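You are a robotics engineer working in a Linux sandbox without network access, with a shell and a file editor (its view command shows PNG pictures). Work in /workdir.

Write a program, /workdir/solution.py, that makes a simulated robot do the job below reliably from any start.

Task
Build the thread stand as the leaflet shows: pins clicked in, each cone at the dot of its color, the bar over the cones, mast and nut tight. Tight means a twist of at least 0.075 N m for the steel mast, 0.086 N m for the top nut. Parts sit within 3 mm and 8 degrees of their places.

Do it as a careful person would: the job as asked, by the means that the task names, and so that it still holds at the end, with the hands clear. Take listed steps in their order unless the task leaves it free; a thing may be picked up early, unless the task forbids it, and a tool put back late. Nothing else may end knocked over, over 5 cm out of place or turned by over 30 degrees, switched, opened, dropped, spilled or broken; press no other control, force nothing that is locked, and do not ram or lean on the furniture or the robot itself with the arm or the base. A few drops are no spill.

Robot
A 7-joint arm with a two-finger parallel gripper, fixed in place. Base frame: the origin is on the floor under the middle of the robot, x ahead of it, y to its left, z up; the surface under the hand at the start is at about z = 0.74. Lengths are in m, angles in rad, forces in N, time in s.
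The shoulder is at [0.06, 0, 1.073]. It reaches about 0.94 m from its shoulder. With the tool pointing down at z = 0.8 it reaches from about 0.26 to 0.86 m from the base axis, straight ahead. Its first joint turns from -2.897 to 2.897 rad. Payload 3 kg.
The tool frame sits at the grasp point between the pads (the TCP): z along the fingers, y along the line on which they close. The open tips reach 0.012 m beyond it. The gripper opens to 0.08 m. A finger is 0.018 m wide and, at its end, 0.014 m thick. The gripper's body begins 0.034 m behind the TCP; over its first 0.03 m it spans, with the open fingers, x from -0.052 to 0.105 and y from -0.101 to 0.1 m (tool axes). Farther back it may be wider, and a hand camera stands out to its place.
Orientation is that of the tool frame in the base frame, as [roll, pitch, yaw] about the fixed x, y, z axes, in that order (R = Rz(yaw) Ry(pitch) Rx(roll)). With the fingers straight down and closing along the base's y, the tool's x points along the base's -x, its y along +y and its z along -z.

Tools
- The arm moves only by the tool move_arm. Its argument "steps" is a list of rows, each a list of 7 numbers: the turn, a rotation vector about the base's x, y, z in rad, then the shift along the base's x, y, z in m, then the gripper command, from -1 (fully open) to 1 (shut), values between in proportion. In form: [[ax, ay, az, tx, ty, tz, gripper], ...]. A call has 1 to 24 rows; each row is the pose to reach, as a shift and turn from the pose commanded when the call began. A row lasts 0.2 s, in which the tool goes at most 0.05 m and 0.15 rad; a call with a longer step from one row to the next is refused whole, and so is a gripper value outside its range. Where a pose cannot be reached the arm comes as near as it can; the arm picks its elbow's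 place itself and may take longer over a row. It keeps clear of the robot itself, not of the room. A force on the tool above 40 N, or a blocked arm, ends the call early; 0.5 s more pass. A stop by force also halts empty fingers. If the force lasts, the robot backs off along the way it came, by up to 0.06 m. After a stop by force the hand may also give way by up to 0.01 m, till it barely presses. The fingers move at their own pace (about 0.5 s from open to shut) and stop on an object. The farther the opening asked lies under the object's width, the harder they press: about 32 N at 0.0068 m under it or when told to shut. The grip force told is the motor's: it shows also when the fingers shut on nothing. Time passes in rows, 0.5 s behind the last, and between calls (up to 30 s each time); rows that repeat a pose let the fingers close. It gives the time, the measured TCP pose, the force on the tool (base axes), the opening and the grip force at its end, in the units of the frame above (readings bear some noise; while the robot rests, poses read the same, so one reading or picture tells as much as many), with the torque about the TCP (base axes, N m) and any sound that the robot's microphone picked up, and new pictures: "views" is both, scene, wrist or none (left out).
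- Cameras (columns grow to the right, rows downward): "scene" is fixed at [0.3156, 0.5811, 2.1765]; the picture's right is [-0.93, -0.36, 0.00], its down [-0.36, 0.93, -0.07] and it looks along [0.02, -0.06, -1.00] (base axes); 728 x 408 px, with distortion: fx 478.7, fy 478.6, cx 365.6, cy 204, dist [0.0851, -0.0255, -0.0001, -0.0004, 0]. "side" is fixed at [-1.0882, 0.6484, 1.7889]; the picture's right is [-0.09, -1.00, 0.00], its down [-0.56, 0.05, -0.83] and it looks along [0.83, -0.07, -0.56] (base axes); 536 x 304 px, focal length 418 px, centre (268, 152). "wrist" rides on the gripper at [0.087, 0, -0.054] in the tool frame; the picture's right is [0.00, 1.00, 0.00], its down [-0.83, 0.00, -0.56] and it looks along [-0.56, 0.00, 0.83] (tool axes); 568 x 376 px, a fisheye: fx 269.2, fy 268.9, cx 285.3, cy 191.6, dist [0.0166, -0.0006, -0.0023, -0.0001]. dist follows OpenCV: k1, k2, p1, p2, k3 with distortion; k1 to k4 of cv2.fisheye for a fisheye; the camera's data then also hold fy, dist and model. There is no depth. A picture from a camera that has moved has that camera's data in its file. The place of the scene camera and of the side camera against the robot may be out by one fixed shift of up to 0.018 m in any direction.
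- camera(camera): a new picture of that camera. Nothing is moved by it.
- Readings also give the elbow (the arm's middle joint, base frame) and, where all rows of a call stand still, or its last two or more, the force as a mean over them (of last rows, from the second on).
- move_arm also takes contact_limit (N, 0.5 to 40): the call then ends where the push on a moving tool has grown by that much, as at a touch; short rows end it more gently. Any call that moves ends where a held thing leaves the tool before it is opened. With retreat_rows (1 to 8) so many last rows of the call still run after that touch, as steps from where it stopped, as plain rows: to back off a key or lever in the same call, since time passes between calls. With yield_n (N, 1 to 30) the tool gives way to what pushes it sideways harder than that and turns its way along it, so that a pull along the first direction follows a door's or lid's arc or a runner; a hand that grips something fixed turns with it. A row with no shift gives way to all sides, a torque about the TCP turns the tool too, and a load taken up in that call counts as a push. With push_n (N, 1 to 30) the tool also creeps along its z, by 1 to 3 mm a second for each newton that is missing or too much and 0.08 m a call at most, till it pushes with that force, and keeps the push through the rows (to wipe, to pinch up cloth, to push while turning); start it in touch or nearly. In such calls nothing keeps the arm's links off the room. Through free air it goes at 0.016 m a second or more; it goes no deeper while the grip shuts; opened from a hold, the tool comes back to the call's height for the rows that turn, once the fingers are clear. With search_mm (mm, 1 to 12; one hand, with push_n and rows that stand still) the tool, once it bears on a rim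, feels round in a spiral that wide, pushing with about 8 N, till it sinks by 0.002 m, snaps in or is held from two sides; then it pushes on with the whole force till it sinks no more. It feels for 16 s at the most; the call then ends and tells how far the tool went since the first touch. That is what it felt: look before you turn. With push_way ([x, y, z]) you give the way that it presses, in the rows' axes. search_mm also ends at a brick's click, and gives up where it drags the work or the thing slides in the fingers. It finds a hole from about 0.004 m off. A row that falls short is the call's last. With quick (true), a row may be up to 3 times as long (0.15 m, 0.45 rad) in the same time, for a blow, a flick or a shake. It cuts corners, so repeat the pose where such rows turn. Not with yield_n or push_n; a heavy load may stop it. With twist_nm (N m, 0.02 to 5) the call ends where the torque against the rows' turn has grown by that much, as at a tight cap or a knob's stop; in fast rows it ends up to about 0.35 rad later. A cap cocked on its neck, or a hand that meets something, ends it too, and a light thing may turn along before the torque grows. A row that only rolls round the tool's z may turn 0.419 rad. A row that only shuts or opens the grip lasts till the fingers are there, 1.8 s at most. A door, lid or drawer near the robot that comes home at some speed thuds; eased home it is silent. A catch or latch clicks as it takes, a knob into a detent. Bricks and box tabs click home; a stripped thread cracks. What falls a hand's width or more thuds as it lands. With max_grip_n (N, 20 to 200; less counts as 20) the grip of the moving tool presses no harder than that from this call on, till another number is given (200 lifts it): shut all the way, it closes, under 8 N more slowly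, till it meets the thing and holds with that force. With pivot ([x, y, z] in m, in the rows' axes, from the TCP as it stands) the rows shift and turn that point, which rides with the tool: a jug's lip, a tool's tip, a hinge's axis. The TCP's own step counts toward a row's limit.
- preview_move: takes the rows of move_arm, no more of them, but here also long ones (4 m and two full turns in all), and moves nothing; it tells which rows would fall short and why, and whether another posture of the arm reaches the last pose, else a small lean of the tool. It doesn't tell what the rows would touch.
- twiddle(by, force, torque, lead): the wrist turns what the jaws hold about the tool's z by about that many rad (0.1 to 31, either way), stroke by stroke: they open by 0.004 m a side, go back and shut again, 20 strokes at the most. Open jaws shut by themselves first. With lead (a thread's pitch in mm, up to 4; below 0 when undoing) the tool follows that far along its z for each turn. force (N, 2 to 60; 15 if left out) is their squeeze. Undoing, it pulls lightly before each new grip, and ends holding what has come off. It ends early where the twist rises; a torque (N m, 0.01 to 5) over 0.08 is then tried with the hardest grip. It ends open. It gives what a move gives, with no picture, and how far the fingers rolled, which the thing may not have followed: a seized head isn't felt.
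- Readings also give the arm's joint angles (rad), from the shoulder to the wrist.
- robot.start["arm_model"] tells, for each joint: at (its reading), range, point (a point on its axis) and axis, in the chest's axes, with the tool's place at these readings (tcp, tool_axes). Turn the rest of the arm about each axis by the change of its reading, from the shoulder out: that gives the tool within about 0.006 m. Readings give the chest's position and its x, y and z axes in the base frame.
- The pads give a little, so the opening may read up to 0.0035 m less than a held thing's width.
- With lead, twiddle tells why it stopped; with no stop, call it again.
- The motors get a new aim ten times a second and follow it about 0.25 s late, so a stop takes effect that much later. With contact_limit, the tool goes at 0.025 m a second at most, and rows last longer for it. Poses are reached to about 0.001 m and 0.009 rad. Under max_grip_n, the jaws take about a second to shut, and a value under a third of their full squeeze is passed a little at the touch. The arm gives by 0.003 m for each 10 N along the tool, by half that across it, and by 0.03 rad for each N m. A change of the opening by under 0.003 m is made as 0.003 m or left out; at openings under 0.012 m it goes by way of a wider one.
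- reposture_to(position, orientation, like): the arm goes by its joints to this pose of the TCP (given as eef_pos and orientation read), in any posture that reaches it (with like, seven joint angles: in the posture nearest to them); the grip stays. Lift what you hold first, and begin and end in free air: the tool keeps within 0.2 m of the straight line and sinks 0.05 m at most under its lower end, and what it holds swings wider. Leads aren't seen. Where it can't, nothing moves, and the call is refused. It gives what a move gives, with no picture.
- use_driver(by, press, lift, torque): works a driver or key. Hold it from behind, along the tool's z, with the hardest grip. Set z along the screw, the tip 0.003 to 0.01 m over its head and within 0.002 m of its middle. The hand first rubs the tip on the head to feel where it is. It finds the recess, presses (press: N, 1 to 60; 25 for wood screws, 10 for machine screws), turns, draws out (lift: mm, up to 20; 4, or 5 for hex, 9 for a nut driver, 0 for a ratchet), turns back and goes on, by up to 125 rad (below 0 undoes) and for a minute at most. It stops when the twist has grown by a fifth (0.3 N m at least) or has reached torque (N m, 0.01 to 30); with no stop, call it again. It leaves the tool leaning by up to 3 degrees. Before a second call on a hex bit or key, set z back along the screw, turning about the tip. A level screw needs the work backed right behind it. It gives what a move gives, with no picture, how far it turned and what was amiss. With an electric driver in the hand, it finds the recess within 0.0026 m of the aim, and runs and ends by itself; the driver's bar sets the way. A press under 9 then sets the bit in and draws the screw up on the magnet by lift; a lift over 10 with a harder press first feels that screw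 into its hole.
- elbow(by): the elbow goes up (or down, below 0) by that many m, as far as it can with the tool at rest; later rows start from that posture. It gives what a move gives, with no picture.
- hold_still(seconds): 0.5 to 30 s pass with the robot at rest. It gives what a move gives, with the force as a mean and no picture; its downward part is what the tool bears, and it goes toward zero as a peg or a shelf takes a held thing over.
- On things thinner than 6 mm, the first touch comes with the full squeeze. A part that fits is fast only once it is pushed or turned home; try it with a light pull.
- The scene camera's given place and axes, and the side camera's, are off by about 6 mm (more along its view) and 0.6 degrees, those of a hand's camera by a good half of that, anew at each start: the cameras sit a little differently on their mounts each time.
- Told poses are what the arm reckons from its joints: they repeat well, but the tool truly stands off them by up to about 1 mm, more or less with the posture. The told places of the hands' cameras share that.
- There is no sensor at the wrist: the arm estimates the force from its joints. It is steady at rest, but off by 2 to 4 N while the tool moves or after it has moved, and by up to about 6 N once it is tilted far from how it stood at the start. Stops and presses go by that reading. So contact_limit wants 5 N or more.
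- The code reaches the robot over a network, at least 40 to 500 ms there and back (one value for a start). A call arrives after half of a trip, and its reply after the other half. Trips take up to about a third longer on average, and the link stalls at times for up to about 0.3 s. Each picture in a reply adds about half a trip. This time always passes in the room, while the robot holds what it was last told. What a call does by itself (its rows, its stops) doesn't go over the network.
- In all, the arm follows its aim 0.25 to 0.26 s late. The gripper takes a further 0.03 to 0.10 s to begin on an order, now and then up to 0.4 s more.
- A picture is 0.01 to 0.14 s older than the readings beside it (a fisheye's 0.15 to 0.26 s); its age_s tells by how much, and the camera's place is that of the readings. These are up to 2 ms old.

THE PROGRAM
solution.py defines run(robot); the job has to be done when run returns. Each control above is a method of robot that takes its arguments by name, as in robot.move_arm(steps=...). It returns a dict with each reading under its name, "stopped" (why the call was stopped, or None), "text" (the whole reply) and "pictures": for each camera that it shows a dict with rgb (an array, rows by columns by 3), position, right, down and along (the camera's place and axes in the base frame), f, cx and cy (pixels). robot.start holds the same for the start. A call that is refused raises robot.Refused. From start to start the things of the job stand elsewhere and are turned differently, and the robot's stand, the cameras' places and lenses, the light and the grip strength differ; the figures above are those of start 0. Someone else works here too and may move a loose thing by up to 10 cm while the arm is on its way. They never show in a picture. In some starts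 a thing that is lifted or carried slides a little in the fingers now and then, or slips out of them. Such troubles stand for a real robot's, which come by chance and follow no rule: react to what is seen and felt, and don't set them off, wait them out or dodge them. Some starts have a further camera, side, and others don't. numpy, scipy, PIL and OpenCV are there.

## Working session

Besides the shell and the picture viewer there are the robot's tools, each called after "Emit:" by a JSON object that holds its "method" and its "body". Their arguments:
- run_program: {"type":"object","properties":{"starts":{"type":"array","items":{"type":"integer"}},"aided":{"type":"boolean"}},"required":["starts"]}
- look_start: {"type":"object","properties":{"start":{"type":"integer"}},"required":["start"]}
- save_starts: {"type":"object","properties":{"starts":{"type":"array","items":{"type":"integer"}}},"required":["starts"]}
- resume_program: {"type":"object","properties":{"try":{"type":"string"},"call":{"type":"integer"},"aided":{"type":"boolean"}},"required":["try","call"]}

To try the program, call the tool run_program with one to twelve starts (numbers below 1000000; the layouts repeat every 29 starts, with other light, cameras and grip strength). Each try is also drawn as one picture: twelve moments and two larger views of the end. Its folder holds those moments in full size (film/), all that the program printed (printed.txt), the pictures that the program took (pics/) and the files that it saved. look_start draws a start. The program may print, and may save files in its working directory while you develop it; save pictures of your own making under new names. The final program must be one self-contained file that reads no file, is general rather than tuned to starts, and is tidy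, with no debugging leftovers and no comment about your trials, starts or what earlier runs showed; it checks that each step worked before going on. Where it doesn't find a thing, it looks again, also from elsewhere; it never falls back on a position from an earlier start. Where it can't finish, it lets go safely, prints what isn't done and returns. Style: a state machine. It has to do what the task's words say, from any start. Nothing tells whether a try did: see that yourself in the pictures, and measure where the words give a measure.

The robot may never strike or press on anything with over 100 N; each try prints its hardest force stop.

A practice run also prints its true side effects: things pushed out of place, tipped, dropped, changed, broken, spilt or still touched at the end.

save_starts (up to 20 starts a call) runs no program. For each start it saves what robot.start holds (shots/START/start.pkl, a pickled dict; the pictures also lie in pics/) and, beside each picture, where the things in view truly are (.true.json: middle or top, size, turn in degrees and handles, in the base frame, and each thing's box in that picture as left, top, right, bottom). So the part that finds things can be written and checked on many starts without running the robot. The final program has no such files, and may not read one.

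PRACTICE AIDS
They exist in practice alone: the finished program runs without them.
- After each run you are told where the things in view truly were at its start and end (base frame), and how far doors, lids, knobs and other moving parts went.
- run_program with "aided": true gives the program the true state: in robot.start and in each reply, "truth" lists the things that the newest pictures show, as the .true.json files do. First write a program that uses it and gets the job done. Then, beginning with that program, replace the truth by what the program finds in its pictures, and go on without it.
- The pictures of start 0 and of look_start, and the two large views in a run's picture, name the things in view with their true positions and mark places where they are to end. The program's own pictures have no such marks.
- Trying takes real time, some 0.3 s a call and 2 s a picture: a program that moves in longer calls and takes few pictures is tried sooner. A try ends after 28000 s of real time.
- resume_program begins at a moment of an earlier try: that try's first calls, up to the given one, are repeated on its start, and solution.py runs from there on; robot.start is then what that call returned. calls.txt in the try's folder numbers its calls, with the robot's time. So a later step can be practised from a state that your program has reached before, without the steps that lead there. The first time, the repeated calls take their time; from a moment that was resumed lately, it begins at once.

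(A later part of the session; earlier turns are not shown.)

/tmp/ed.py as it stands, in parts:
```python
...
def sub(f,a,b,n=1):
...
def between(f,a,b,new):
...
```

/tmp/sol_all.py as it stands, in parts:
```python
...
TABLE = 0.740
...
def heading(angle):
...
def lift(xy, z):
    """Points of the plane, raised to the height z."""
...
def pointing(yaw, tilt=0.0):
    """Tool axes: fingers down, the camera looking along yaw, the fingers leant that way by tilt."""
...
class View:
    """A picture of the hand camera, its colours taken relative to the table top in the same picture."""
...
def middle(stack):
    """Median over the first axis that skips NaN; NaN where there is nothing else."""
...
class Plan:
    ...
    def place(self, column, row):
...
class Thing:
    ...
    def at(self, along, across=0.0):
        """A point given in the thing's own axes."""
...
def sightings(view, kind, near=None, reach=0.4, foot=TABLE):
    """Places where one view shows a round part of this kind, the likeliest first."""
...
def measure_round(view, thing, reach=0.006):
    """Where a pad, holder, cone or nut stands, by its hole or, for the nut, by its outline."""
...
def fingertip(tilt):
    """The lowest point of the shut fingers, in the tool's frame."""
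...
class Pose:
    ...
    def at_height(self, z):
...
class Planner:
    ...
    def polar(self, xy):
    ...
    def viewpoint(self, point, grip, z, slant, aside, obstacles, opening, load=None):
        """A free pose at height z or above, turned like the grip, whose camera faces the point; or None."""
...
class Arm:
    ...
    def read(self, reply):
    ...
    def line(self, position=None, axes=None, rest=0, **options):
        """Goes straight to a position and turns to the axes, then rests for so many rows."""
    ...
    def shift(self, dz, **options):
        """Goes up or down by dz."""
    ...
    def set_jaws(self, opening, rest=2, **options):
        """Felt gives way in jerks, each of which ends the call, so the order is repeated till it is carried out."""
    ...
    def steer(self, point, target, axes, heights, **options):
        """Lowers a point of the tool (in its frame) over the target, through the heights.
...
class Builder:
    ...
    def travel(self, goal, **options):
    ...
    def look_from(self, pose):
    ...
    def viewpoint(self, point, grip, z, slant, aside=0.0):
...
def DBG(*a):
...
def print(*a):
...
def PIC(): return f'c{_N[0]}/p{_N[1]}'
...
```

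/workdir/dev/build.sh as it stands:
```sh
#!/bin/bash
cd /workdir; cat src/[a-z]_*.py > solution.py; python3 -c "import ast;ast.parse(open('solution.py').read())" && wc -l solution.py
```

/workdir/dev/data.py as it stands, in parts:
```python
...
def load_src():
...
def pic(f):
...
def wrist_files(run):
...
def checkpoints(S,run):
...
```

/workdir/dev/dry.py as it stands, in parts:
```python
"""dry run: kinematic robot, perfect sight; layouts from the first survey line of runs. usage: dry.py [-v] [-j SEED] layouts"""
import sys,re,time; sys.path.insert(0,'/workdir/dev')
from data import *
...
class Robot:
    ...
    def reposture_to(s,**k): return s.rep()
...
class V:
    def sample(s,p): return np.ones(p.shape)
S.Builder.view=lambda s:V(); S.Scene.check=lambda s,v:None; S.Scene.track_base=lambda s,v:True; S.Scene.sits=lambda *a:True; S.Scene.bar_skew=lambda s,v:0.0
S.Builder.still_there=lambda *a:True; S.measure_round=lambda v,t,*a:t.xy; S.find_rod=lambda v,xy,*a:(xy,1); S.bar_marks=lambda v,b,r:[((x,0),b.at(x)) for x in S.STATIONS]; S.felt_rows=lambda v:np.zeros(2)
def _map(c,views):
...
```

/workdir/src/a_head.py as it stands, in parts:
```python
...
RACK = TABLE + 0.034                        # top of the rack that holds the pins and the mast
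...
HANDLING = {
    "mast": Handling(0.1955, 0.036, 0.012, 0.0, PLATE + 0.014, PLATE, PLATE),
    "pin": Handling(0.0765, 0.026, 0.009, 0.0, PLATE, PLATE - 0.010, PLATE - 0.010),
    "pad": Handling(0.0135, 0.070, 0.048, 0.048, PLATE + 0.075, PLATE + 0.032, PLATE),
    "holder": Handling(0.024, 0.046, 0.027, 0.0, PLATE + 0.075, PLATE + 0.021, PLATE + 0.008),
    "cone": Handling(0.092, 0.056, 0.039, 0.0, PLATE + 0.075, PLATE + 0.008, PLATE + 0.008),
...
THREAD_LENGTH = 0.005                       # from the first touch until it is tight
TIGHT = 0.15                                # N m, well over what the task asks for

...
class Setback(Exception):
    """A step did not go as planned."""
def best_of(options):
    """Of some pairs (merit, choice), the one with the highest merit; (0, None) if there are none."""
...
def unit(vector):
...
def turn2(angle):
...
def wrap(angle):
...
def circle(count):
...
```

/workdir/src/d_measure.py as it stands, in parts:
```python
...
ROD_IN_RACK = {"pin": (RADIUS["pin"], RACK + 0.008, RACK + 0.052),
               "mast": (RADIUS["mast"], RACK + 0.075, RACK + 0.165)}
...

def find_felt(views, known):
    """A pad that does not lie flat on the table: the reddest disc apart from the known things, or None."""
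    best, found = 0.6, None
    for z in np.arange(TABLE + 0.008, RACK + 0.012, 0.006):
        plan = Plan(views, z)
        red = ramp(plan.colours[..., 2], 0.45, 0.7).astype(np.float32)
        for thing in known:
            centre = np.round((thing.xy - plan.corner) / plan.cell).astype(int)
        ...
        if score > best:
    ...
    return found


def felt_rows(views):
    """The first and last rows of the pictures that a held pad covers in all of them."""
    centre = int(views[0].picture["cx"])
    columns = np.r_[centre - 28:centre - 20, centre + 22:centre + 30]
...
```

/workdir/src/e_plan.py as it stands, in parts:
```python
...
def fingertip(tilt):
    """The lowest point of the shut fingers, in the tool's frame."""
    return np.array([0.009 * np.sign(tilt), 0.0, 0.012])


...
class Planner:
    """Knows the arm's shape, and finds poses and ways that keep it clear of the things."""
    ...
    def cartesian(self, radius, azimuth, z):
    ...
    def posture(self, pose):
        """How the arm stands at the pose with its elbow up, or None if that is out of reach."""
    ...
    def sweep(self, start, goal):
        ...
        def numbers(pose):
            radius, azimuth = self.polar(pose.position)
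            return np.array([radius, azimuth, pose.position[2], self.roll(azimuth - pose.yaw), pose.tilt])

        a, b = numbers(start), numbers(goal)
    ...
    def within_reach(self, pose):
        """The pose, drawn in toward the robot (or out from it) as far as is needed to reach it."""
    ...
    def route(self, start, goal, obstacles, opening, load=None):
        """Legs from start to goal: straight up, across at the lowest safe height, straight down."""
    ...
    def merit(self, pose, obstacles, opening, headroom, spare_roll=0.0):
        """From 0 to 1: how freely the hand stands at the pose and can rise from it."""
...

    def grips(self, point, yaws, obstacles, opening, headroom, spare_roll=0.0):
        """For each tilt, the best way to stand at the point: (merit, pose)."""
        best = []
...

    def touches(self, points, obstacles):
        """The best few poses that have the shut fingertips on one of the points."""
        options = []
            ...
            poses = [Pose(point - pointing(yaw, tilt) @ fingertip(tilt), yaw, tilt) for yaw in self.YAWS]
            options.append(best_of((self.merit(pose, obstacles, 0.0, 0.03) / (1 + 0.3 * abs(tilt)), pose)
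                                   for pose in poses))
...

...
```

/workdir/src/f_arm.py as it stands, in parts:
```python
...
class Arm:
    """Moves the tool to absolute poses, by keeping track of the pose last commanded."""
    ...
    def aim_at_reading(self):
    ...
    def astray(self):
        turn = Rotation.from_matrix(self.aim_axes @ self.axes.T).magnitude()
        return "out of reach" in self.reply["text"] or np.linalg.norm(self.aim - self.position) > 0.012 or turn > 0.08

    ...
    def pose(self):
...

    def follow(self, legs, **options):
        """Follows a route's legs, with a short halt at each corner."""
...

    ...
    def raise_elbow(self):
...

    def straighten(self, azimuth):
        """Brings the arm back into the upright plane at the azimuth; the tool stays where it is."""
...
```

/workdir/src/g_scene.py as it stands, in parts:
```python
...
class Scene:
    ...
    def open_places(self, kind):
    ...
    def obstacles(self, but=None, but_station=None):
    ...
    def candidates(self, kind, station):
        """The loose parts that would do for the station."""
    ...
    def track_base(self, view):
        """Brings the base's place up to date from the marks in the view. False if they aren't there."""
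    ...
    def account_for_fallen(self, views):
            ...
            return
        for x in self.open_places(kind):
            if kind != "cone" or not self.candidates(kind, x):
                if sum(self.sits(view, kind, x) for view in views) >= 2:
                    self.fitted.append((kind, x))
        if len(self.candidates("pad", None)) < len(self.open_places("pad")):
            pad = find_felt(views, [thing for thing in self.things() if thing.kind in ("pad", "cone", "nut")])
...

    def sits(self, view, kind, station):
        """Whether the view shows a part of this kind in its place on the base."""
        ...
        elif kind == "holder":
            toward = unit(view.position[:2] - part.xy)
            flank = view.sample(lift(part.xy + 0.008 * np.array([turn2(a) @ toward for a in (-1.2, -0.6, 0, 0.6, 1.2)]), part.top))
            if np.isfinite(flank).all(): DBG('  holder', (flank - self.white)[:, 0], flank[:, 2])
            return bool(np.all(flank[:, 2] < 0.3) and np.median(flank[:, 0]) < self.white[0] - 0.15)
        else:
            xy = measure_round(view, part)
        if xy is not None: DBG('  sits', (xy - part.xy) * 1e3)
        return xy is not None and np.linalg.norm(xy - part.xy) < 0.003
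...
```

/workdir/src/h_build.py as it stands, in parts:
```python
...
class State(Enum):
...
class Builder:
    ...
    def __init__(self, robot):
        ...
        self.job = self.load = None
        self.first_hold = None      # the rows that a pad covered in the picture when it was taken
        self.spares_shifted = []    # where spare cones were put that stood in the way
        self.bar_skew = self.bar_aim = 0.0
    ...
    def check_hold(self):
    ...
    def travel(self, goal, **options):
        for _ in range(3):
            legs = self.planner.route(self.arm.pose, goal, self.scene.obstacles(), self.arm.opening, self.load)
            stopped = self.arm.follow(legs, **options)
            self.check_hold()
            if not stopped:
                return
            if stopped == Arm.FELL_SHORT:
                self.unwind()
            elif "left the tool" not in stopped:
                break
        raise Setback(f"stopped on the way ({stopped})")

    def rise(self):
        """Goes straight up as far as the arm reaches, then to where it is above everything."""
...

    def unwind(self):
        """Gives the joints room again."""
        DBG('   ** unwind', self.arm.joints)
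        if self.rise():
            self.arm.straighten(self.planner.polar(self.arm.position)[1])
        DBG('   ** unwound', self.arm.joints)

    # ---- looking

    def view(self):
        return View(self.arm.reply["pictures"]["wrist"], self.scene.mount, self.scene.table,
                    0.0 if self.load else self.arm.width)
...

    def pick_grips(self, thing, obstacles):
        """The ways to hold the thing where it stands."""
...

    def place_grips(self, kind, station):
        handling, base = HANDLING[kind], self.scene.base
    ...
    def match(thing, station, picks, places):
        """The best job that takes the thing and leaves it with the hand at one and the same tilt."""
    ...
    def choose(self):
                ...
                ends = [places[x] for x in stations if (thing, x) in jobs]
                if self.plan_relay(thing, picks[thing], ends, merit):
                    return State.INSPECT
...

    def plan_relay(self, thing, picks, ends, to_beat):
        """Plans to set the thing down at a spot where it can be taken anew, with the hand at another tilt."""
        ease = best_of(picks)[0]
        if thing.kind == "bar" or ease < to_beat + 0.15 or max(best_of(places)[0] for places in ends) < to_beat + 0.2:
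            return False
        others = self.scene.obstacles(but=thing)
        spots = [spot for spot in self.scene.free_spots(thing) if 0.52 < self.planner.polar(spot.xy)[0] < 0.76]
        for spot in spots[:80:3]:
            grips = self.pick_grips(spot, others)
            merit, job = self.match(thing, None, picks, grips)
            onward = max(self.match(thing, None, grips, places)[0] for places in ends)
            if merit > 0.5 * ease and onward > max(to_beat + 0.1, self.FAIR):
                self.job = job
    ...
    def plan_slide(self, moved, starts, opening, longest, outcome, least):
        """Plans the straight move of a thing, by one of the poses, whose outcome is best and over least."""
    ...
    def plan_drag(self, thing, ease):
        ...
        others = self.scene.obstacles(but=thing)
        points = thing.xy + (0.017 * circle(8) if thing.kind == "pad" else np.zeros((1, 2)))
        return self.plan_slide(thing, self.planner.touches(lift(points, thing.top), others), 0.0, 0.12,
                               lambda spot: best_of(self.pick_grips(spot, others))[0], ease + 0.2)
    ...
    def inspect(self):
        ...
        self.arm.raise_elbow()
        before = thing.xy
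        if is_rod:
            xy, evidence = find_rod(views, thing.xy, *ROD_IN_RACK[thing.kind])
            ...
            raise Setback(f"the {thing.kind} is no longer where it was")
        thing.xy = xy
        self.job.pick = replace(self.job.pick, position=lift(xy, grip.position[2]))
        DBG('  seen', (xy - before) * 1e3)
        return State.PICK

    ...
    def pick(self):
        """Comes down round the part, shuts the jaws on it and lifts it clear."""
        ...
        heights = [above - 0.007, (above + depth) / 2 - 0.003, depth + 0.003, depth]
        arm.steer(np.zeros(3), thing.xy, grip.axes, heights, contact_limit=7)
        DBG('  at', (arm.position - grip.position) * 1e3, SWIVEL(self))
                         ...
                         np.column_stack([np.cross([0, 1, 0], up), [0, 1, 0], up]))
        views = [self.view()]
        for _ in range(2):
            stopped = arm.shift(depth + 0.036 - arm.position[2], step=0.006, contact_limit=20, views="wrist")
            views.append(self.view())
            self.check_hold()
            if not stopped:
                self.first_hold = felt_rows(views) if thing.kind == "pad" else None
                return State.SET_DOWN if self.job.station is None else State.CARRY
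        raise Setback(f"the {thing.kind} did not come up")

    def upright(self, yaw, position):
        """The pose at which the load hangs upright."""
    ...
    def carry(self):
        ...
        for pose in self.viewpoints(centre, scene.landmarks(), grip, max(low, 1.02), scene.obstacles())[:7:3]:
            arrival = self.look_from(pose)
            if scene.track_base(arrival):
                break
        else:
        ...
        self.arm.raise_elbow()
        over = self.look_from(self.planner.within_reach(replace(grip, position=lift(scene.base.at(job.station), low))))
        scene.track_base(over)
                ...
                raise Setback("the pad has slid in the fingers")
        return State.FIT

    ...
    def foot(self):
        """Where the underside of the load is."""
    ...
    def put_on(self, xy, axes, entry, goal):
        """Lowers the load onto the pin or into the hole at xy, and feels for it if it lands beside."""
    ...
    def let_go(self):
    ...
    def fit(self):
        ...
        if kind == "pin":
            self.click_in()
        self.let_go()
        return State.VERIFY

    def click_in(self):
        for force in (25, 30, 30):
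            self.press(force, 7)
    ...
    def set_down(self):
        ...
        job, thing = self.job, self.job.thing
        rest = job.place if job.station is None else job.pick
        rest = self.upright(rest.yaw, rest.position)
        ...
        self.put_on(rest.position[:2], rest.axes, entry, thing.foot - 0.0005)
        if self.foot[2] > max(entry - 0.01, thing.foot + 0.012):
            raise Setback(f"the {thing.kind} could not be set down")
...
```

View /workdir/v/a.png

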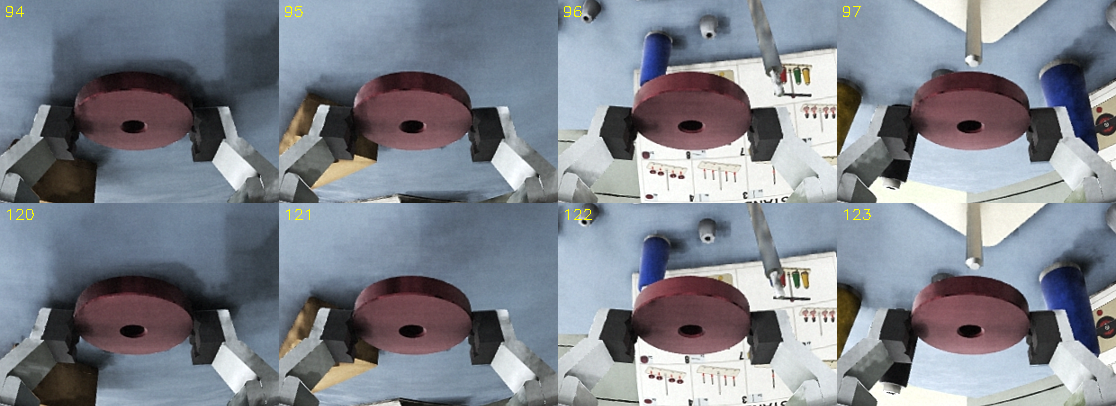

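```bash
cd /workdir; cat > /tmp/x1.py <<'E'
def EXPERIMENT(b):
    arm, P = b.arm, b.planner
    pad = min((t for t in b.scene.loose if t.kind == 'pad'), key=lambda t: np.linalg.norm(t.xy - [0.206, 0.658]))
    b.scene.loose.remove(pad)
    az = P.polar(pad.xy)[1]; out = heading(az); left = heading(az + np.pi / 2)
    def look():
        v = b.look_from(b.viewpoint(lift(pad.xy, pad.top), Pose(pad.xy, az), 0.9, 0.4))
        s = sightings(v, 'pad', pad.xy, 0.06)
        old = pad.xy; pad.xy = s[0]; m = measure_round(v, pad); pad.xy = s[0] if m is None else m
        return np.array([(pad.xy - old) @ out, (pad.xy - old) @ left]) * 1e3
    look()
    def rub(tilt, depth, off, shift, step=0.005, opening=0.0):
        arm.opening = opening; yaw = az + (0.3 if tilt > 0 else 0); tilt = np.radians(tilt)
        start = Pose(lift(pad.xy + off[0] * out + off[1] * left, pad.top) - pointing(yaw, tilt) @ fingertip(tilt), yaw, tilt)
        b.travel(start.at_height(start.position[2] + 0.028))
        arm.steer(np.zeros(3), start.position[:2], start.axes, start.position[2] + np.array([0.018, 0.008, 0.003]))
        f0 = np.array(arm.reply['ft_force'])
        arm.shift(-0.003 - depth, step=0.002, rest=1)
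        z = (arm.position - start.position)[2] * 1e3; f = arm.reply['ft_force'] - f0
        arm.line(arm.aim + lift(shift[0] * out + shift[1] * left, 0), step=step)
        z2 = (arm.position - start.position)[2] * 1e3; f2 = arm.reply['ft_force'] - f0
        arm.shift(0.03, step=0.01)
        DBG('rub', np.degrees(tilt), depth, off, shift, step, opening, 'z', z, z2, f, f2, 'moved', look())
    def pinch(tilt, inset, width, shift):
        arm.opening = 0.07; tilt = np.radians(tilt); yaw = az
        z = TABLE + 0.0013 + 0.012 * np.cos(tilt) + 0.009 * abs(np.sin(tilt))
        start = Pose(lift(pad.xy + inset * out, z), yaw, tilt)
        b.travel(start.at_height(z + 0.028))
        arm.steer(np.zeros(3), start.position[:2], start.axes, z + np.array([0.018, 0.008, 0.003, 0]))
        arm.set_jaws(width); arm.set_jaws(width, rest=3, views='wrist'); w = arm.width, arm.reply['grasp_force']
        arm.line(arm.aim + lift(shift[0] * out + shift[1] * left, 0), step=0.005, views='wrist'); w2 = arm.width, arm.reply['grasp_force']
        arm.set_jaws(0.07); arm.shift(0.03, step=0.01)
        DBG('pinch', np.degrees(tilt), inset, width, shift, w, w2, PIC(), 'moved', look())
    rub(-40, 0.002, (0.015, 0), (0.025, 0))
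    rub(-40, 0.005, (0.015, 0), (0.025, 0))
    rub(-40, 0.004, (0.0, 0), (-0.025, 0))
    rub(-40, 0.004, (0.0, 0.012), (0, 0.025))
    rub(-40, 0.004, (0.0, -0.012), (0, -0.025), 0.0015)
    rub(0, 0.003, (-0.012, 0), (-0.025, 0))
    rub(-40, 0.004, (0.0, 0), (0.025, 0), 0.005, 0.012)
    pinch(-40, 0.012, 0.046, (0.025, 0))
    pinch(-40, 0.018, 0.040, (-0.0, 0.025))
    pinch(-40, 0.018, 0.040, (0.025, 0))
E
python3 dev/resume.py 024_start11 23 CHOOSE /tmp/x1.py; python3 dev/resume.py 024_start11 | cut -c1-100
```

```text
1971 solution.py
resume at call 22 CHOOSE
0:EXPL 22:CHOO 22:INSP 26:PICK 34:CARR 38:FIT 45:TIGH 51:VERI 52:CHOO 52:INSP 55:PICK 63:CARR 67:FIT
```

Emit:
{"method": "resume_program", "body": {"try": "024_start11", "call": 22}}

```text
start 11: the program crashed; ended at 75 s after 2 calls; force stops 0; side effects: none; picture: runs/025_start11/film.png
truly, at the start (base frame, m): thread stand base middle [0.558, 0.408, 0.754], turned -47.0 degrees; felt pad middle [0.195, 0.49, 0.744], turned -52.0 degrees; cone holder middle [0.548, 0.696, 0.756], turned -13.0 degrees; yellow thread cone middle [0.79, 0.116, 0.796], turned 69.0 degrees; felt pad middle [0.206, 0.658, 0.744], turned -27.0 degrees; cone holder middle [0.329, 0.444, 0.756], turned 136.0 degrees; green thread cone middle [0.71, 0.243, 0.796], turned -46.0 degrees; felt pad middle [0.465, 0.776, 0.744], turned 102.0 degrees; cone holder middle [0.595, 0.229, 0.756], turned -121.0 degrees; red thread cone middle [0.655, 0.145, 0.796], turned -84.0 degrees; felt pad middle [0.324, 0.559, 0.744], turned -50.0 degrees; cone holder middle [0.532, 0.58, 0.756], turned -103.0 degrees; blue thread cone middle [0.792, 0.283, 0.796], turned -94.0 degrees; thread guide bar middle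 [0.442, 0.305, 0.745], turned -44.0 degrees; spool pin middle [0.418, 0.604, 0.788], turned -42.0 degrees; spool pin middle [0.387, 0.632, 0.788], turned -42.0 degrees
truly, at the end (base frame, m): thread stand base middle [0.558, 0.408, 0.754], turned -47.0 degrees; felt pad middle [0.195, 0.49, 0.744], turned -52.0 degrees; cone holder middle [0.548, 0.696, 0.756], turned -13.0 degrees; yellow thread cone middle [0.79, 0.116, 0.796], turned 69.0 degrees; felt pad middle [0.206, 0.658, 0.744], turned -27.0 degrees; cone holder middle [0.329, 0.444, 0.756], turned 136.0 degrees; green thread cone middle [0.71, 0.243, 0.796], turned -46.0 degrees; felt pad middle [0.465, 0.776, 0.744], turned 102.0 degrees; cone holder middle [0.595, 0.229, 0.756], turned -121.0 degrees; red thread cone middle [0.655, 0.145, 0.796], turned -84.0 degrees; felt pad middle [0.324, 0.559, 0.744], turned -50.0 degrees; cone holder middle [0.532, 0.58, 0.756], turned -103.0 degrees; blue thread cone middle [0.792, 0.283, 0.796], turned -94.0 degrees; thread guide bar middle [0.442, 0.305, 0.745], turned -44.0 degrees; spool pin middle [0.418, 0.604, 0.788], turned -42.0 degrees; spool pin middle [0.387, 0.632, 0.788], turned -42.0 degrees
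Traceback (most recent call last):
  File "solution.py", line 1954, in run
    try: _run(robot)
         ~~~~^^^^^^^
  File "solution.py", line 1963, in _run
    if 'EXPERIMENT' in globals(): return EXPERIMENT(b)
                                         ~~~~~~~~~~^^^
  File "solution.py", line 2007, in EXPERIMENT
    rub(-40, 0.002, (0.015, 0), (0.025, 0))
    ~~~^^^^^^^^^^^^^^^^^^^^^^^^^^^^^^^^^^^^
  File "solution.py", line 1988, in rub
    b.travel(start.at_height(start.position[2] + 0.028))
    ~~~~~~~~^^^^^^^^^^^^^^^^^^^^^^^^^^^^^^^^^^^^^^^^^^^^
  File "solution.py", line 1311, in travel
    legs = self.planner.route(self.arm.pose, goal, self.scene.obstacles(), self.arm.opening, self.load)
  File "solution.py", line 846, in route
    raise Setback("no free way for the arm")
<run_path>.Setback: no free way for the arm
```

```bash
cd /workdir; cat runs/025*/debug.txt | cut -c1-200
```

```text
(no output)
```

```bash
cd /workdir; python3 - <<'E'
s=open('/tmp/x1.py').read()
s=s.replace("az = P.polar(pad.xy)[1]; out = heading(az); left = heading(az + np.pi / 2)","az = P.polar(pad.xy)[1]; Y = az + 2.6; out = heading(Y); left = heading(Y + np.pi / 2)")
s=s.replace("yaw = az + (0.3 if tilt > 0 else 0);","yaw = Y;").replace("yaw = az\n","yaw = Y\n").replace("Pose(pad.xy, az), 0.9","Pose(pad.xy, Y), 0.9")
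i=s.index("    rub(-40, 0.002"); calls=s[i:].strip('\n').split('\n')
s=s[:i]+''.join(f"    try: {c.strip()}\n    except Exception as e: DBG('fail', repr(e))\n" for c in calls)
open('/tmp/x1.py','w').write(s)
E
python3 dev/resume.py 024_start11 23 CHOOSE /tmp/x1.py
```

```text
1971 solution.py
resume at call 22 CHOOSE
```

Emit:
{"method": "resume_program", "body": {"try": "024_start11", "call": 22}}

```text
start 11: the program ran to its end; ended at 252 s after 96 calls; force stops 2, the hardest at 40 N; side effects: none; picture: runs/026_start11/film.png
truly, at the start (base frame, m): thread stand base middle [0.558, 0.408, 0.754], turned -47.0 degrees; felt pad middle [0.195, 0.49, 0.744], turned -52.0 degrees; cone holder middle [0.548, 0.696, 0.756], turned -13.0 degrees; yellow thread cone middle [0.79, 0.116, 0.796], turned 69.0 degrees; felt pad middle [0.206, 0.658, 0.744], turned -27.0 degrees; cone holder middle [0.329, 0.444, 0.756], turned 136.0 degrees; green thread cone middle [0.71, 0.243, 0.796], turned -46.0 degrees; felt pad middle [0.465, 0.776, 0.744], turned 102.0 degrees; cone holder middle [0.595, 0.229, 0.756], turned -121.0 degrees; red thread cone middle [0.655, 0.145, 0.796], turned -84.0 degrees; felt pad middle [0.324, 0.559, 0.744], turned -50.0 degrees; cone holder middle [0.532, 0.58, 0.756], turned -103.0 degrees; blue thread cone middle [0.792, 0.283, 0.796], turned -94.0 degrees; thread guide bar middle [0.442, 0.305, 0.745], turned -44.0 degrees; spool pin middle [0.418, 0.604, 0.788], turned -42.0 degrees; spool pin middle [0.387, 0.632, 0.788], turned -42.0 degrees
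truly, at the end (base frame, m): thread stand base middle [0.558, 0.408, 0.754], turned -47.0 degrees; felt pad middle [0.195, 0.49, 0.744], turned -52.0 degrees; cone holder middle [0.548, 0.696, 0.756], turned -13.0 degrees; yellow thread cone middle [0.79, 0.116, 0.796], turned 69.0 degrees; felt pad middle [0.217, 0.663, 0.744], turned -71.0 degrees; cone holder middle [0.329, 0.444, 0.756], turned 136.0 degrees; green thread cone middle [0.71, 0.243, 0.796], turned -46.0 degrees; felt pad middle [0.465, 0.776, 0.744], turned 102.0 degrees; cone holder middle [0.595, 0.229, 0.756], turned -121.0 degrees; red thread cone middle [0.655, 0.145, 0.796], turned -84.0 degrees; felt pad middle [0.324, 0.559, 0.744], turned -50.0 degrees; cone holder middle [0.532, 0.58, 0.756], turned -103.0 degrees; blue thread cone middle [0.792, 0.283, 0.796], turned -94.0 degrees; thread guide bar middle [0.442, 0.305, 0.745], turned -44.0 degrees; spool pin middle [0.418, 0.604, 0.788], turned -42.0 degrees; spool pin middle [0.387, 0.632, 0.788], turned -42.0 degrees
```

```bash
cd /workdir; cat runs/026*/debug.txt | cut -c1-200
```

```text
rub -40.0 0.002 (0.015, 0) (0.025, 0) 0.005 0.0 z -1.1776 -1.3776 [ -6.2 -27.2  45.1] [ 1.   0.5 -0.6] moved [6.92 0.44]
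   !! 37 move_arm None stopped in row 4: the force on the tool passed its limit at 40 N (the readings are from after the stop); the commanded pose is now the measured one
rub -40.0 0.005 (0.015, 0) (0.025, 0) 0.005 0.0 z 0.0224 0.4224 [ 0.4 -1.1 -1. ] [ 1.7  1.2 -1.7] moved [-0.01 -0.4 ]
rub -40.0 0.004 (0.0, 0) (-0.025, 0) 0.005 0.0 z -1.2776 -1.2776 [-1.5  0.6  7.4] [-4.  -5.   8.7] moved [-16.19  -0.51]
rub -40.0 0.004 (0.0, 0.012) (0, 0.025) 0.005 0.0 z -1.1776 -1.5776 [-0.3 -1.   5.5] [-4.6  3.9  7.1] moved [-0.8  19.76]
rub -40.0 0.004 (0.0, -0.012) (0, -0.025) 0.0015 0.0 z -0.8776 -1.3776 [0.9 0.2 2.6] [ 3.4 -3.5  4.6] moved [ -1.96 -23.37]
   !! 74 move_arm None stopped in row 5: the force on the tool passed its limit at 40 N (the readings are from after the stop); the commanded pose is now the measured one
rub 0.0 0.003 (-0.012, 0) (-0.025, 0) 0.005 0.0 z -0.8 -0.3 [ 0.5 -0.2  4.4] [ 0.4 -1.9  0.4] moved [-10.58   0.2 ]
rub -40.0 0.004 (0.0, 0) (0.025, 0) 0.005 0.012 z -1.4776 -1.4776 [-0.7  0.   6.1] [2.6 5.5 3.6] moved [19.77  0.28]
pinch -40.0 0.012 0.046 (0.025, 0) (0.0466, 3.1) (0.0466, 2.7) c94/p10 moved [24.04  0.75]
pinch -40.0 0.018 0.04 (-0.0, 0.025) (0.0405, 0.1) (0.0405, 0.1) c105/p13 moved [-16.06   7.08]
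pinch -40.0 0.018 0.04 (0.025, 0) (0.0394, 0.1) (0.0394, 0.0) c117/p16 moved [-15.68  -0.76]
```

```bash
cd /workdir
cat > /tmp/e3.py <<'E'
import sys; sys.path.insert(0,'/workdir/dev')
from ed import *
# winding
sub('e_plan.py','''            radius, azimuth = self.polar(pose.position)
            return np.array([radius, azimuth, pose.position[2], self.roll(azimuth - pose.yaw), pose.tilt])
''','''            (radius, azimuth), posture = self.polar(pose.position), self.posture(pose)
            roll = posture.roll if posture else self.roll(azimuth - pose.yaw)
            return np.array([radius, azimuth, pose.position[2], roll + wrap(azimuth - pose.yaw - roll), pose.tilt])
''')
between('e_plan.py','    def grips(','    def touches(','''    def grips(self, point, yaws, obstacles, opening, headroom, spare_roll=0.0, insets=(0.0,)):
        """For each tilt, the best way to stand at the point, or short of it by an inset: (merit, pose)."""
        best = []
        for tilt in self.TILTS:
            z = max(point[2], TABLE + 0.0013 + 0.012 * np.cos(tilt) + 0.009 * abs(np.sin(tilt)))
            poses = [Pose(lift(point[:2] - inset * np.sign(tilt) * heading(yaw), z), yaw, tilt)
                     for inset in insets for yaw in yaws]
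            best.append(best_of((self.merit(pose, obstacles, opening, headroom, spare_roll), pose) for pose in poses))
        return best

''')
sub('e_plan.py','self.merit(pose, obstacles, 0.0, 0.03) / (1','self.merit(pose, obstacles, DRAG_OPENING, 0.03) / (1')
sub('e_plan.py','that have the shut fingertips on one of','that have the fingertips on one of')
sub('e_plan.py','The lowest point of the shut fingers','The lowest point of the fingers')
sub('a_head.py','''TIGHT = 0.15 ''','''DRAG_OPENING = 0.012                        # of the jaws, when the fingertips slide a flat part along
TIGHT = 0.15 ''')
# arm
sub('f_arm.py','> 0.012 or turn > 0.08','> 0.02 or turn > 0.08')
between('f_arm.py','    def straighten(',None,'''    def twisted(self):
        """Whether the upper arm has wound itself far from its plain posture."""
        return abs(self.joints[2]) > 1.05

    def straighten(self, pose):
        """Goes by the joints to a pose that faces away from the robot, in the plain posture."""
        orientation = Rotation.from_matrix(pose.axes).as_euler("xyz")
        try:
            self.read(self.robot.reposture_to(position=pose.position.tolist(), orientation=orientation.tolist(),
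                                              like=[float(pose.yaw), 0.2, 0.0, 1.6, 0.0, 1.3, 0.0]))
        except self.robot.Refused:
            DBG('   ** refused')
            self.raise_elbow()
        self.aim_at_reading()
''')
sub('f_arm.py','''    def follow(self, legs''','''    def withdraw(self):
        """Lifts the open hand a little, which also lets go of any push that the arm still kept up."""
        self.shift(0.018, step=0.01, rest=2)
        self.aim_at_reading()

    def follow(self, legs''')
between('h_build.py','    def unwind(','    # ---- looking','''    def unwind(self):
        """Gives the joints room again."""
        DBG('   ** unwind', self.arm.joints)
        if self.rise():
            azimuth = np.clip(self.planner.polar(self.arm.position)[1], -self.WIDEST_AZIMUTH, self.WIDEST_AZIMUTH)
            position = self.planner.cartesian(0.6, azimuth, self.arm.position[2] + 0.03)
            plain = self.upright(azimuth, position) if self.load else Pose(position, azimuth)
            self.arm.straighten(self.planner.within_reach(plain))
        DBG('   ** unwound', self.arm.joints)

''')
sub('h_build.py','''        for _ in range(3):
            legs = self.planner.route(self.arm.pose, goal, self.scene.obstacles(), self.arm.opening, self.load)
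            stopped = self.arm.follow(legs, **options)
            self.check_hold()
            if not stopped:
                return
            if stopped == Arm.FELL_SHORT:
                self.unwind()
            elif "left the tool" not in stopped:
                break
''','''        stopped = None
        for _ in range(3):
            if stopped == Arm.FELL_SHORT or self.arm.twisted():
                self.unwind()
            legs = self.planner.route(self.arm.pose, goal, self.scene.obstacles(), self.arm.opening, self.load)
            stopped = self.arm.follow(legs, **options)
            self.check_hold()
            if not stopped:
                return
            if stopped != Arm.FELL_SHORT and "left the tool" not in stopped:
                break
''')
sub('h_build.py','''            self.click_in()
        self.let_go()
''','''            self.click_in()
        self.let_go()
        self.arm.withdraw()
''')
sub('h_build.py','''        self.let_go()
        self.scene.loose.append(thing)
        self.rise()
        return State.SURVEY if self.setbacks else State.CHOOSE
''','''        self.let_go()
        self.arm.withdraw()
        self.scene.loose.append(thing)
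        return State.RECOVER if self.setbacks else State.CHOOSE
''')
between('h_build.py','        rest = job.place if job.station is None else job.pick','        if self.foot[2] > max(entry - 0.01','''        rest, xy = (job.place, job.place.position[:2]) if job.station is None else (job.pick, thing.xy)
        rest = self.upright(rest.yaw, rest.position)
        entry = RACK if thing.kind in ROD_IN_RACK else TABLE
        self.travel(self.planner.within_reach(rest.at_height(entry + HANDLING[thing.kind].hold_at + 0.03)))
        self.put_on(xy, rest.axes, entry, thing.foot - 0.0005)
''')
# inset grips
between('h_build.py','    def pick_grips','    def place_grips','''    def pick_grips(self, thing, obstacles, thorough=False):
        """The ways to hold the thing where it stands. A thorough search also takes a pad short of its middle."""
        handling = HANDLING[thing.kind]
        yaws = np.r_[Planner.YAWS, Planner.YAWS + np.radians(5)] if thorough else Planner.YAWS
        return self.planner.grips(lift(thing.xy, thing.foot + handling.hold_at),
                                  thing.yaw + np.array([0, np.pi]) if thing.kind == "bar" else yaws,
                                  obstacles, handling.opening, 0.04,
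                                  insets=(0.0, 0.005, 0.01) if thorough and thing.kind == "pad" else (0.0,))

''')
sub('h_build.py','if self.plan_relay(thing, picks[thing], ends, merit):','if picks[thing] and self.plan_relay(thing, ends, merit):')
sub('h_build.py','''    def plan_relay(self, thing, picks, ends, to_beat):''','''    def plan_relay(self, thing, ends, to_beat):''')
sub('h_build.py','''        ease = best_of(picks)[0]
        if thing.kind == "bar" or ease < to_beat + 0.15 or max(best_of(places)[0] for places in ends) < to_beat + 0.2:
            return False
        others = self.scene.obstacles(but=thing)
''','''        others = self.scene.obstacles(but=thing)
        picks = self.pick_grips(thing, others, thorough=True)
        ease = best_of(picks)[0]
        if thing.kind == "bar" or ease < to_beat + 0.12 or max(best_of(places)[0] for places in ends) < to_beat + 0.2:
            return False
''')
sub('h_build.py','''            onward = max(self.match(thing, None, grips, places)[0] for places in ends)
            if merit > 0.5 * ease and''','''            onward = max(self.match(thing, None, grips, places)[0] for places in ends)
            if merit > 0.15 * ease and''') if False else None
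sub('h_build.py','''        points = thing.xy + (0.017 * circle(8) if thing.kind == "pad" else np.zeros((1, 2)))
        return self.plan_slide(thing, self.planner.touches(lift(points, thing.top), others), 0.0, 0.12,''','''        points = thing.xy + (0.008 * circle(6) if thing.kind == "pad" else np.zeros((1, 2)))
        return self.plan_slide(thing, self.planner.touches(lift(points, thing.top), others), DRAG_OPENING, 0.12,''')
sub('h_build.py','''        arm.opening = 0.0
        view''','''        arm.opening = DRAG_OPENING
        view''')
sub('h_build.py','''        thing.xy = xy
        self.job.pick = replace(self.job.pick, position=lift(xy, grip.position[2]))
        DBG('  seen', (xy - before) * 1e3)
''','''        DBG('  seen', (xy - thing.xy) * 1e3)
        self.job.pick = replace(self.job.pick, position=grip.position + lift(xy - thing.xy, 0.0))
        thing.xy = xy
''')
sub('h_build.py','''        before = thing.xy
''','')
sub('h_build.py','arm.steer(np.zeros(3), thing.xy, grip.axes, heights','arm.steer(np.zeros(3), grip.position[:2], grip.axes, heights')
# pad in hand
between('d_measure.py','\n\ndef felt_rows',None,'')
sub('d_measure.py','\n\n\n\ndef find_felt','\n\n\ndef find_felt')
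sub('h_build.py','''        self.first_hold = None      # the rows that a pad covered in the picture when it was taken
''','''        self.first_hold = None      # where a pad's hole showed when it was taken, in the tool's frame
''')
sub('h_build.py','''        views = [self.view()]
        for _ in range(2):
            stopped = arm.shift(depth + 0.036 - arm.position[2], step=0.006, contact_limit=20, views="wrist")
            views.append(self.view())
            self.check_hold()
            if not stopped:
                self.first_hold = felt_rows(views) if thing.kind == "pad" else None
                return''','''        self.first_hold = self.pad_in_hand() if thing.kind == "pad" else None
        for _ in range(2):
            stopped = arm.shift(depth + 0.036 - arm.position[2], step=0.006, contact_limit=20)
            self.check_hold()
            if not stopped:
                return''')
sub('h_build.py','''    def upright(self, yaw, position):''','''    def pad_in_hand(self):
        """Where the hole of the held pad shows, in the tool's frame; None if it doesn't."""
        view = View(self.arm.reply["pictures"]["wrist"], self.scene.mount, self.scene.table, self.arm.width)
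        pad = Thing("pad", self.foot[:2], foot=self.foot[2])
        xy = measure_round(view, pad, 0.005)
        return None if xy is None else (lift(xy, pad.top) - self.arm.position) @ self.arm.axes

    def upright(self, yaw, position):''')
between('h_build.py','        over = self.look_from(self.planner.within_reach(replace(grip','        return State.FIT','''        scene.track_base(self.look_from(
            self.planner.within_reach(replace(grip, position=lift(scene.base.at(job.station), low)))))
        if self.load.kind == "pad": DBG('  felt', *[None if h is None else (h - self.load.foot) * 1e3 for h in (self.first_hold, self.pad_in_hand())])
        if self.first_hold is not None:
            hold = self.pad_in_hand()
            slide = np.inf if hold is None else np.linalg.norm(hold - self.first_hold)
            if slide > 0.0025 and self.setbacks < 3:
                raise Setback("the pad has slid in the fingers")
''')
sub('h_build.py','''            arrival = self.look_from(pose)
            if scene.track_base(arrival):
''','''            if scene.track_base(self.look_from(pose)):
''')
# holder in place
between('g_scene.py','        for x in self.open_places(kind):\n            if kind != "cone"','        if len(self.candidates("pad"','''        for x in self.open_places(kind):
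            missing = len(self.candidates(kind, x)) < (1 if kind == "cone" else len(self.open_places(kind)))
            if missing and sum(self.sits(view, kind, x) for view in views) >= 2:
                self.fitted.append((kind, x))
''')
between('g_scene.py','            toward = unit(view.position[:2] - part.xy)','        else:\n            xy = measure_round','''            toward = unit(view.position[:2] - part.xy)
            arc = np.array([turn2(angle) @ toward for angle in (-0.7, 0.0, 0.7)])
            felt, cover = view.sample(lift(part.xy + np.multiply.outer([0.023, 0.011], arc), part.foot))[..., 2]
            if np.isfinite(felt).all(): DBG('  holder', felt, cover)
            return bool(np.median(felt) > 0.35 and np.all(np.abs(cover) < 0.25))
''')
E
python3 /tmp/e3.py && dev/build.sh; sed -i 's/; S.felt_rows=lambda v:np.zeros(2)/; S.Builder.pad_in_hand=lambda s:np.zeros(3)/' dev/dry.py
grep -h "rod stands" runs/02[34]*/debug.txt | awk '{print $3}' | sort -n | tr '\n' ' '; python3 dev/pv.py 024_start11 2 0.8 156 155; cp v/a.png v/b.png
cat > /tmp/t8.py <<'E'
import sys; sys.path.insert(0,'/workdir/dev')
from data import *
S=load_src(); LOG=[]; S.DBG=lambda *a:LOG.append(a)
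for run in ('023_start17','024_start9','024_start2','024_start11'):
    F=wrist_files(run); C=checkpoints(S,run); out=[]; pads=[]
    for (n,name,b,p),(n2,name2,b2,p2) in zip(C,C[1:]):
        c=b2.scene; V=lambda i,g=0:S.View(pic(F[i]),c.mount,c.table,g)
        if name=='VERIFY' and b.job.thing.kind=='holder':
            for x in S.STATIONS:
                LOG.clear(); r=c.sits(V(p2),'holder',x)
                if x==b.job.station or r!=(('holder',x) in c.fitted): out.append(f"{int(('holder',x) in c.fitted)}{int(r)}"+(f"({np.median(LOG[0][1]):.2f},{np.abs(LOG[0][2]).max():.2f})" if LOG else ''))
        if name=='SURVEY' and not c.open_places('pad') and c.open_places('cone'):
            out.append('S'+str([(int(('holder',x) in b.scene.fitted),sum(c.sits(V(i),'holder',x) for i in range(p+1,p2+1))) for x in S.STATIONS]))
        if name=='CARRY' and name2=='FIT' and b.job.thing.kind=='pad':
            h=[]
            for bb,pp in ((b,p),(b2,p2)):
                bb.arm.reply['pictures']={'wrist':pic(F[pp])}; x=bb.pad_in_hand(); h.append(None if x is None else ((x-bb.load.foot)*1e3).round(1))
            pads.append(f'{np.degrees(b.job.pick.tilt):.0f}:{h[0]}{h[1]}')
    print(run,*out); print('   ',*pads)
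E
python3 /tmp/t8.py
```

```text
1987 solution.py
0.2993 0.3109 0.3424 0.3552 0.3697 0.3809 0.3959 0.4043 0.4097 0.4106 0.435 0.4527 0.5521 0.5731 0.6084 0.6089 0.6744 0.7019 0.7029 0.7107 0.7733 023_start17 11(0.78,0.15) 11(0.77,0.12) 11(0.74,0.11) S[(1, 8), (1, 9), (1, 8), (0, 0)] 11(0.75,0.12)
    -8:[-1.6  1.3 -8.3][ 0.6  0.6 -8. ] -4:None[ 0.3  0.  -8. ] -12:NoneNone -20:NoneNone
024_start9 11(0.75,0.13) 11(0.73,0.14) 11(0.80,0.12) 11(0.81,0.15)
    -8:NoneNone 12:[-2.5  0.8 -7.6][-1.3  0.9 -7.9] -12:NoneNone 8:[-1.9  0.3 -7.8][-1.2  0.2 -7.9]
024_start2 11(0.74,0.11) S[(0, 0), (1, 8), (0, 0), (0, 0)]
    -8:NoneNone 12:[-3.2  0.3 -7.5][-2.5  0.5 -7.6] 0:[ 0.8  1.1 -8. ][ 0.9  0.6 -8. ] 8:[-1.9  0.9 -7.8][-1.4  0.3 -7.9]
024_start11 11(0.80,0.13) 11(0.84,0.12) S[(0, 0), (1, 12), (1, 13), (0, 0)] 10(0.77,0.77) 11(0.73,0.14)
    -8:None[ 0.7  0.8 -8. ] 4:[-1.1 -0.1 -7.9][-1.2  0.4 -7.9] 8:[-0.8 -0.1 -8. ][-1.5 -0.3 -7.9] 12:[-2.5 -0.1 -7.7][-1.1 -0.3 -7.9]
```

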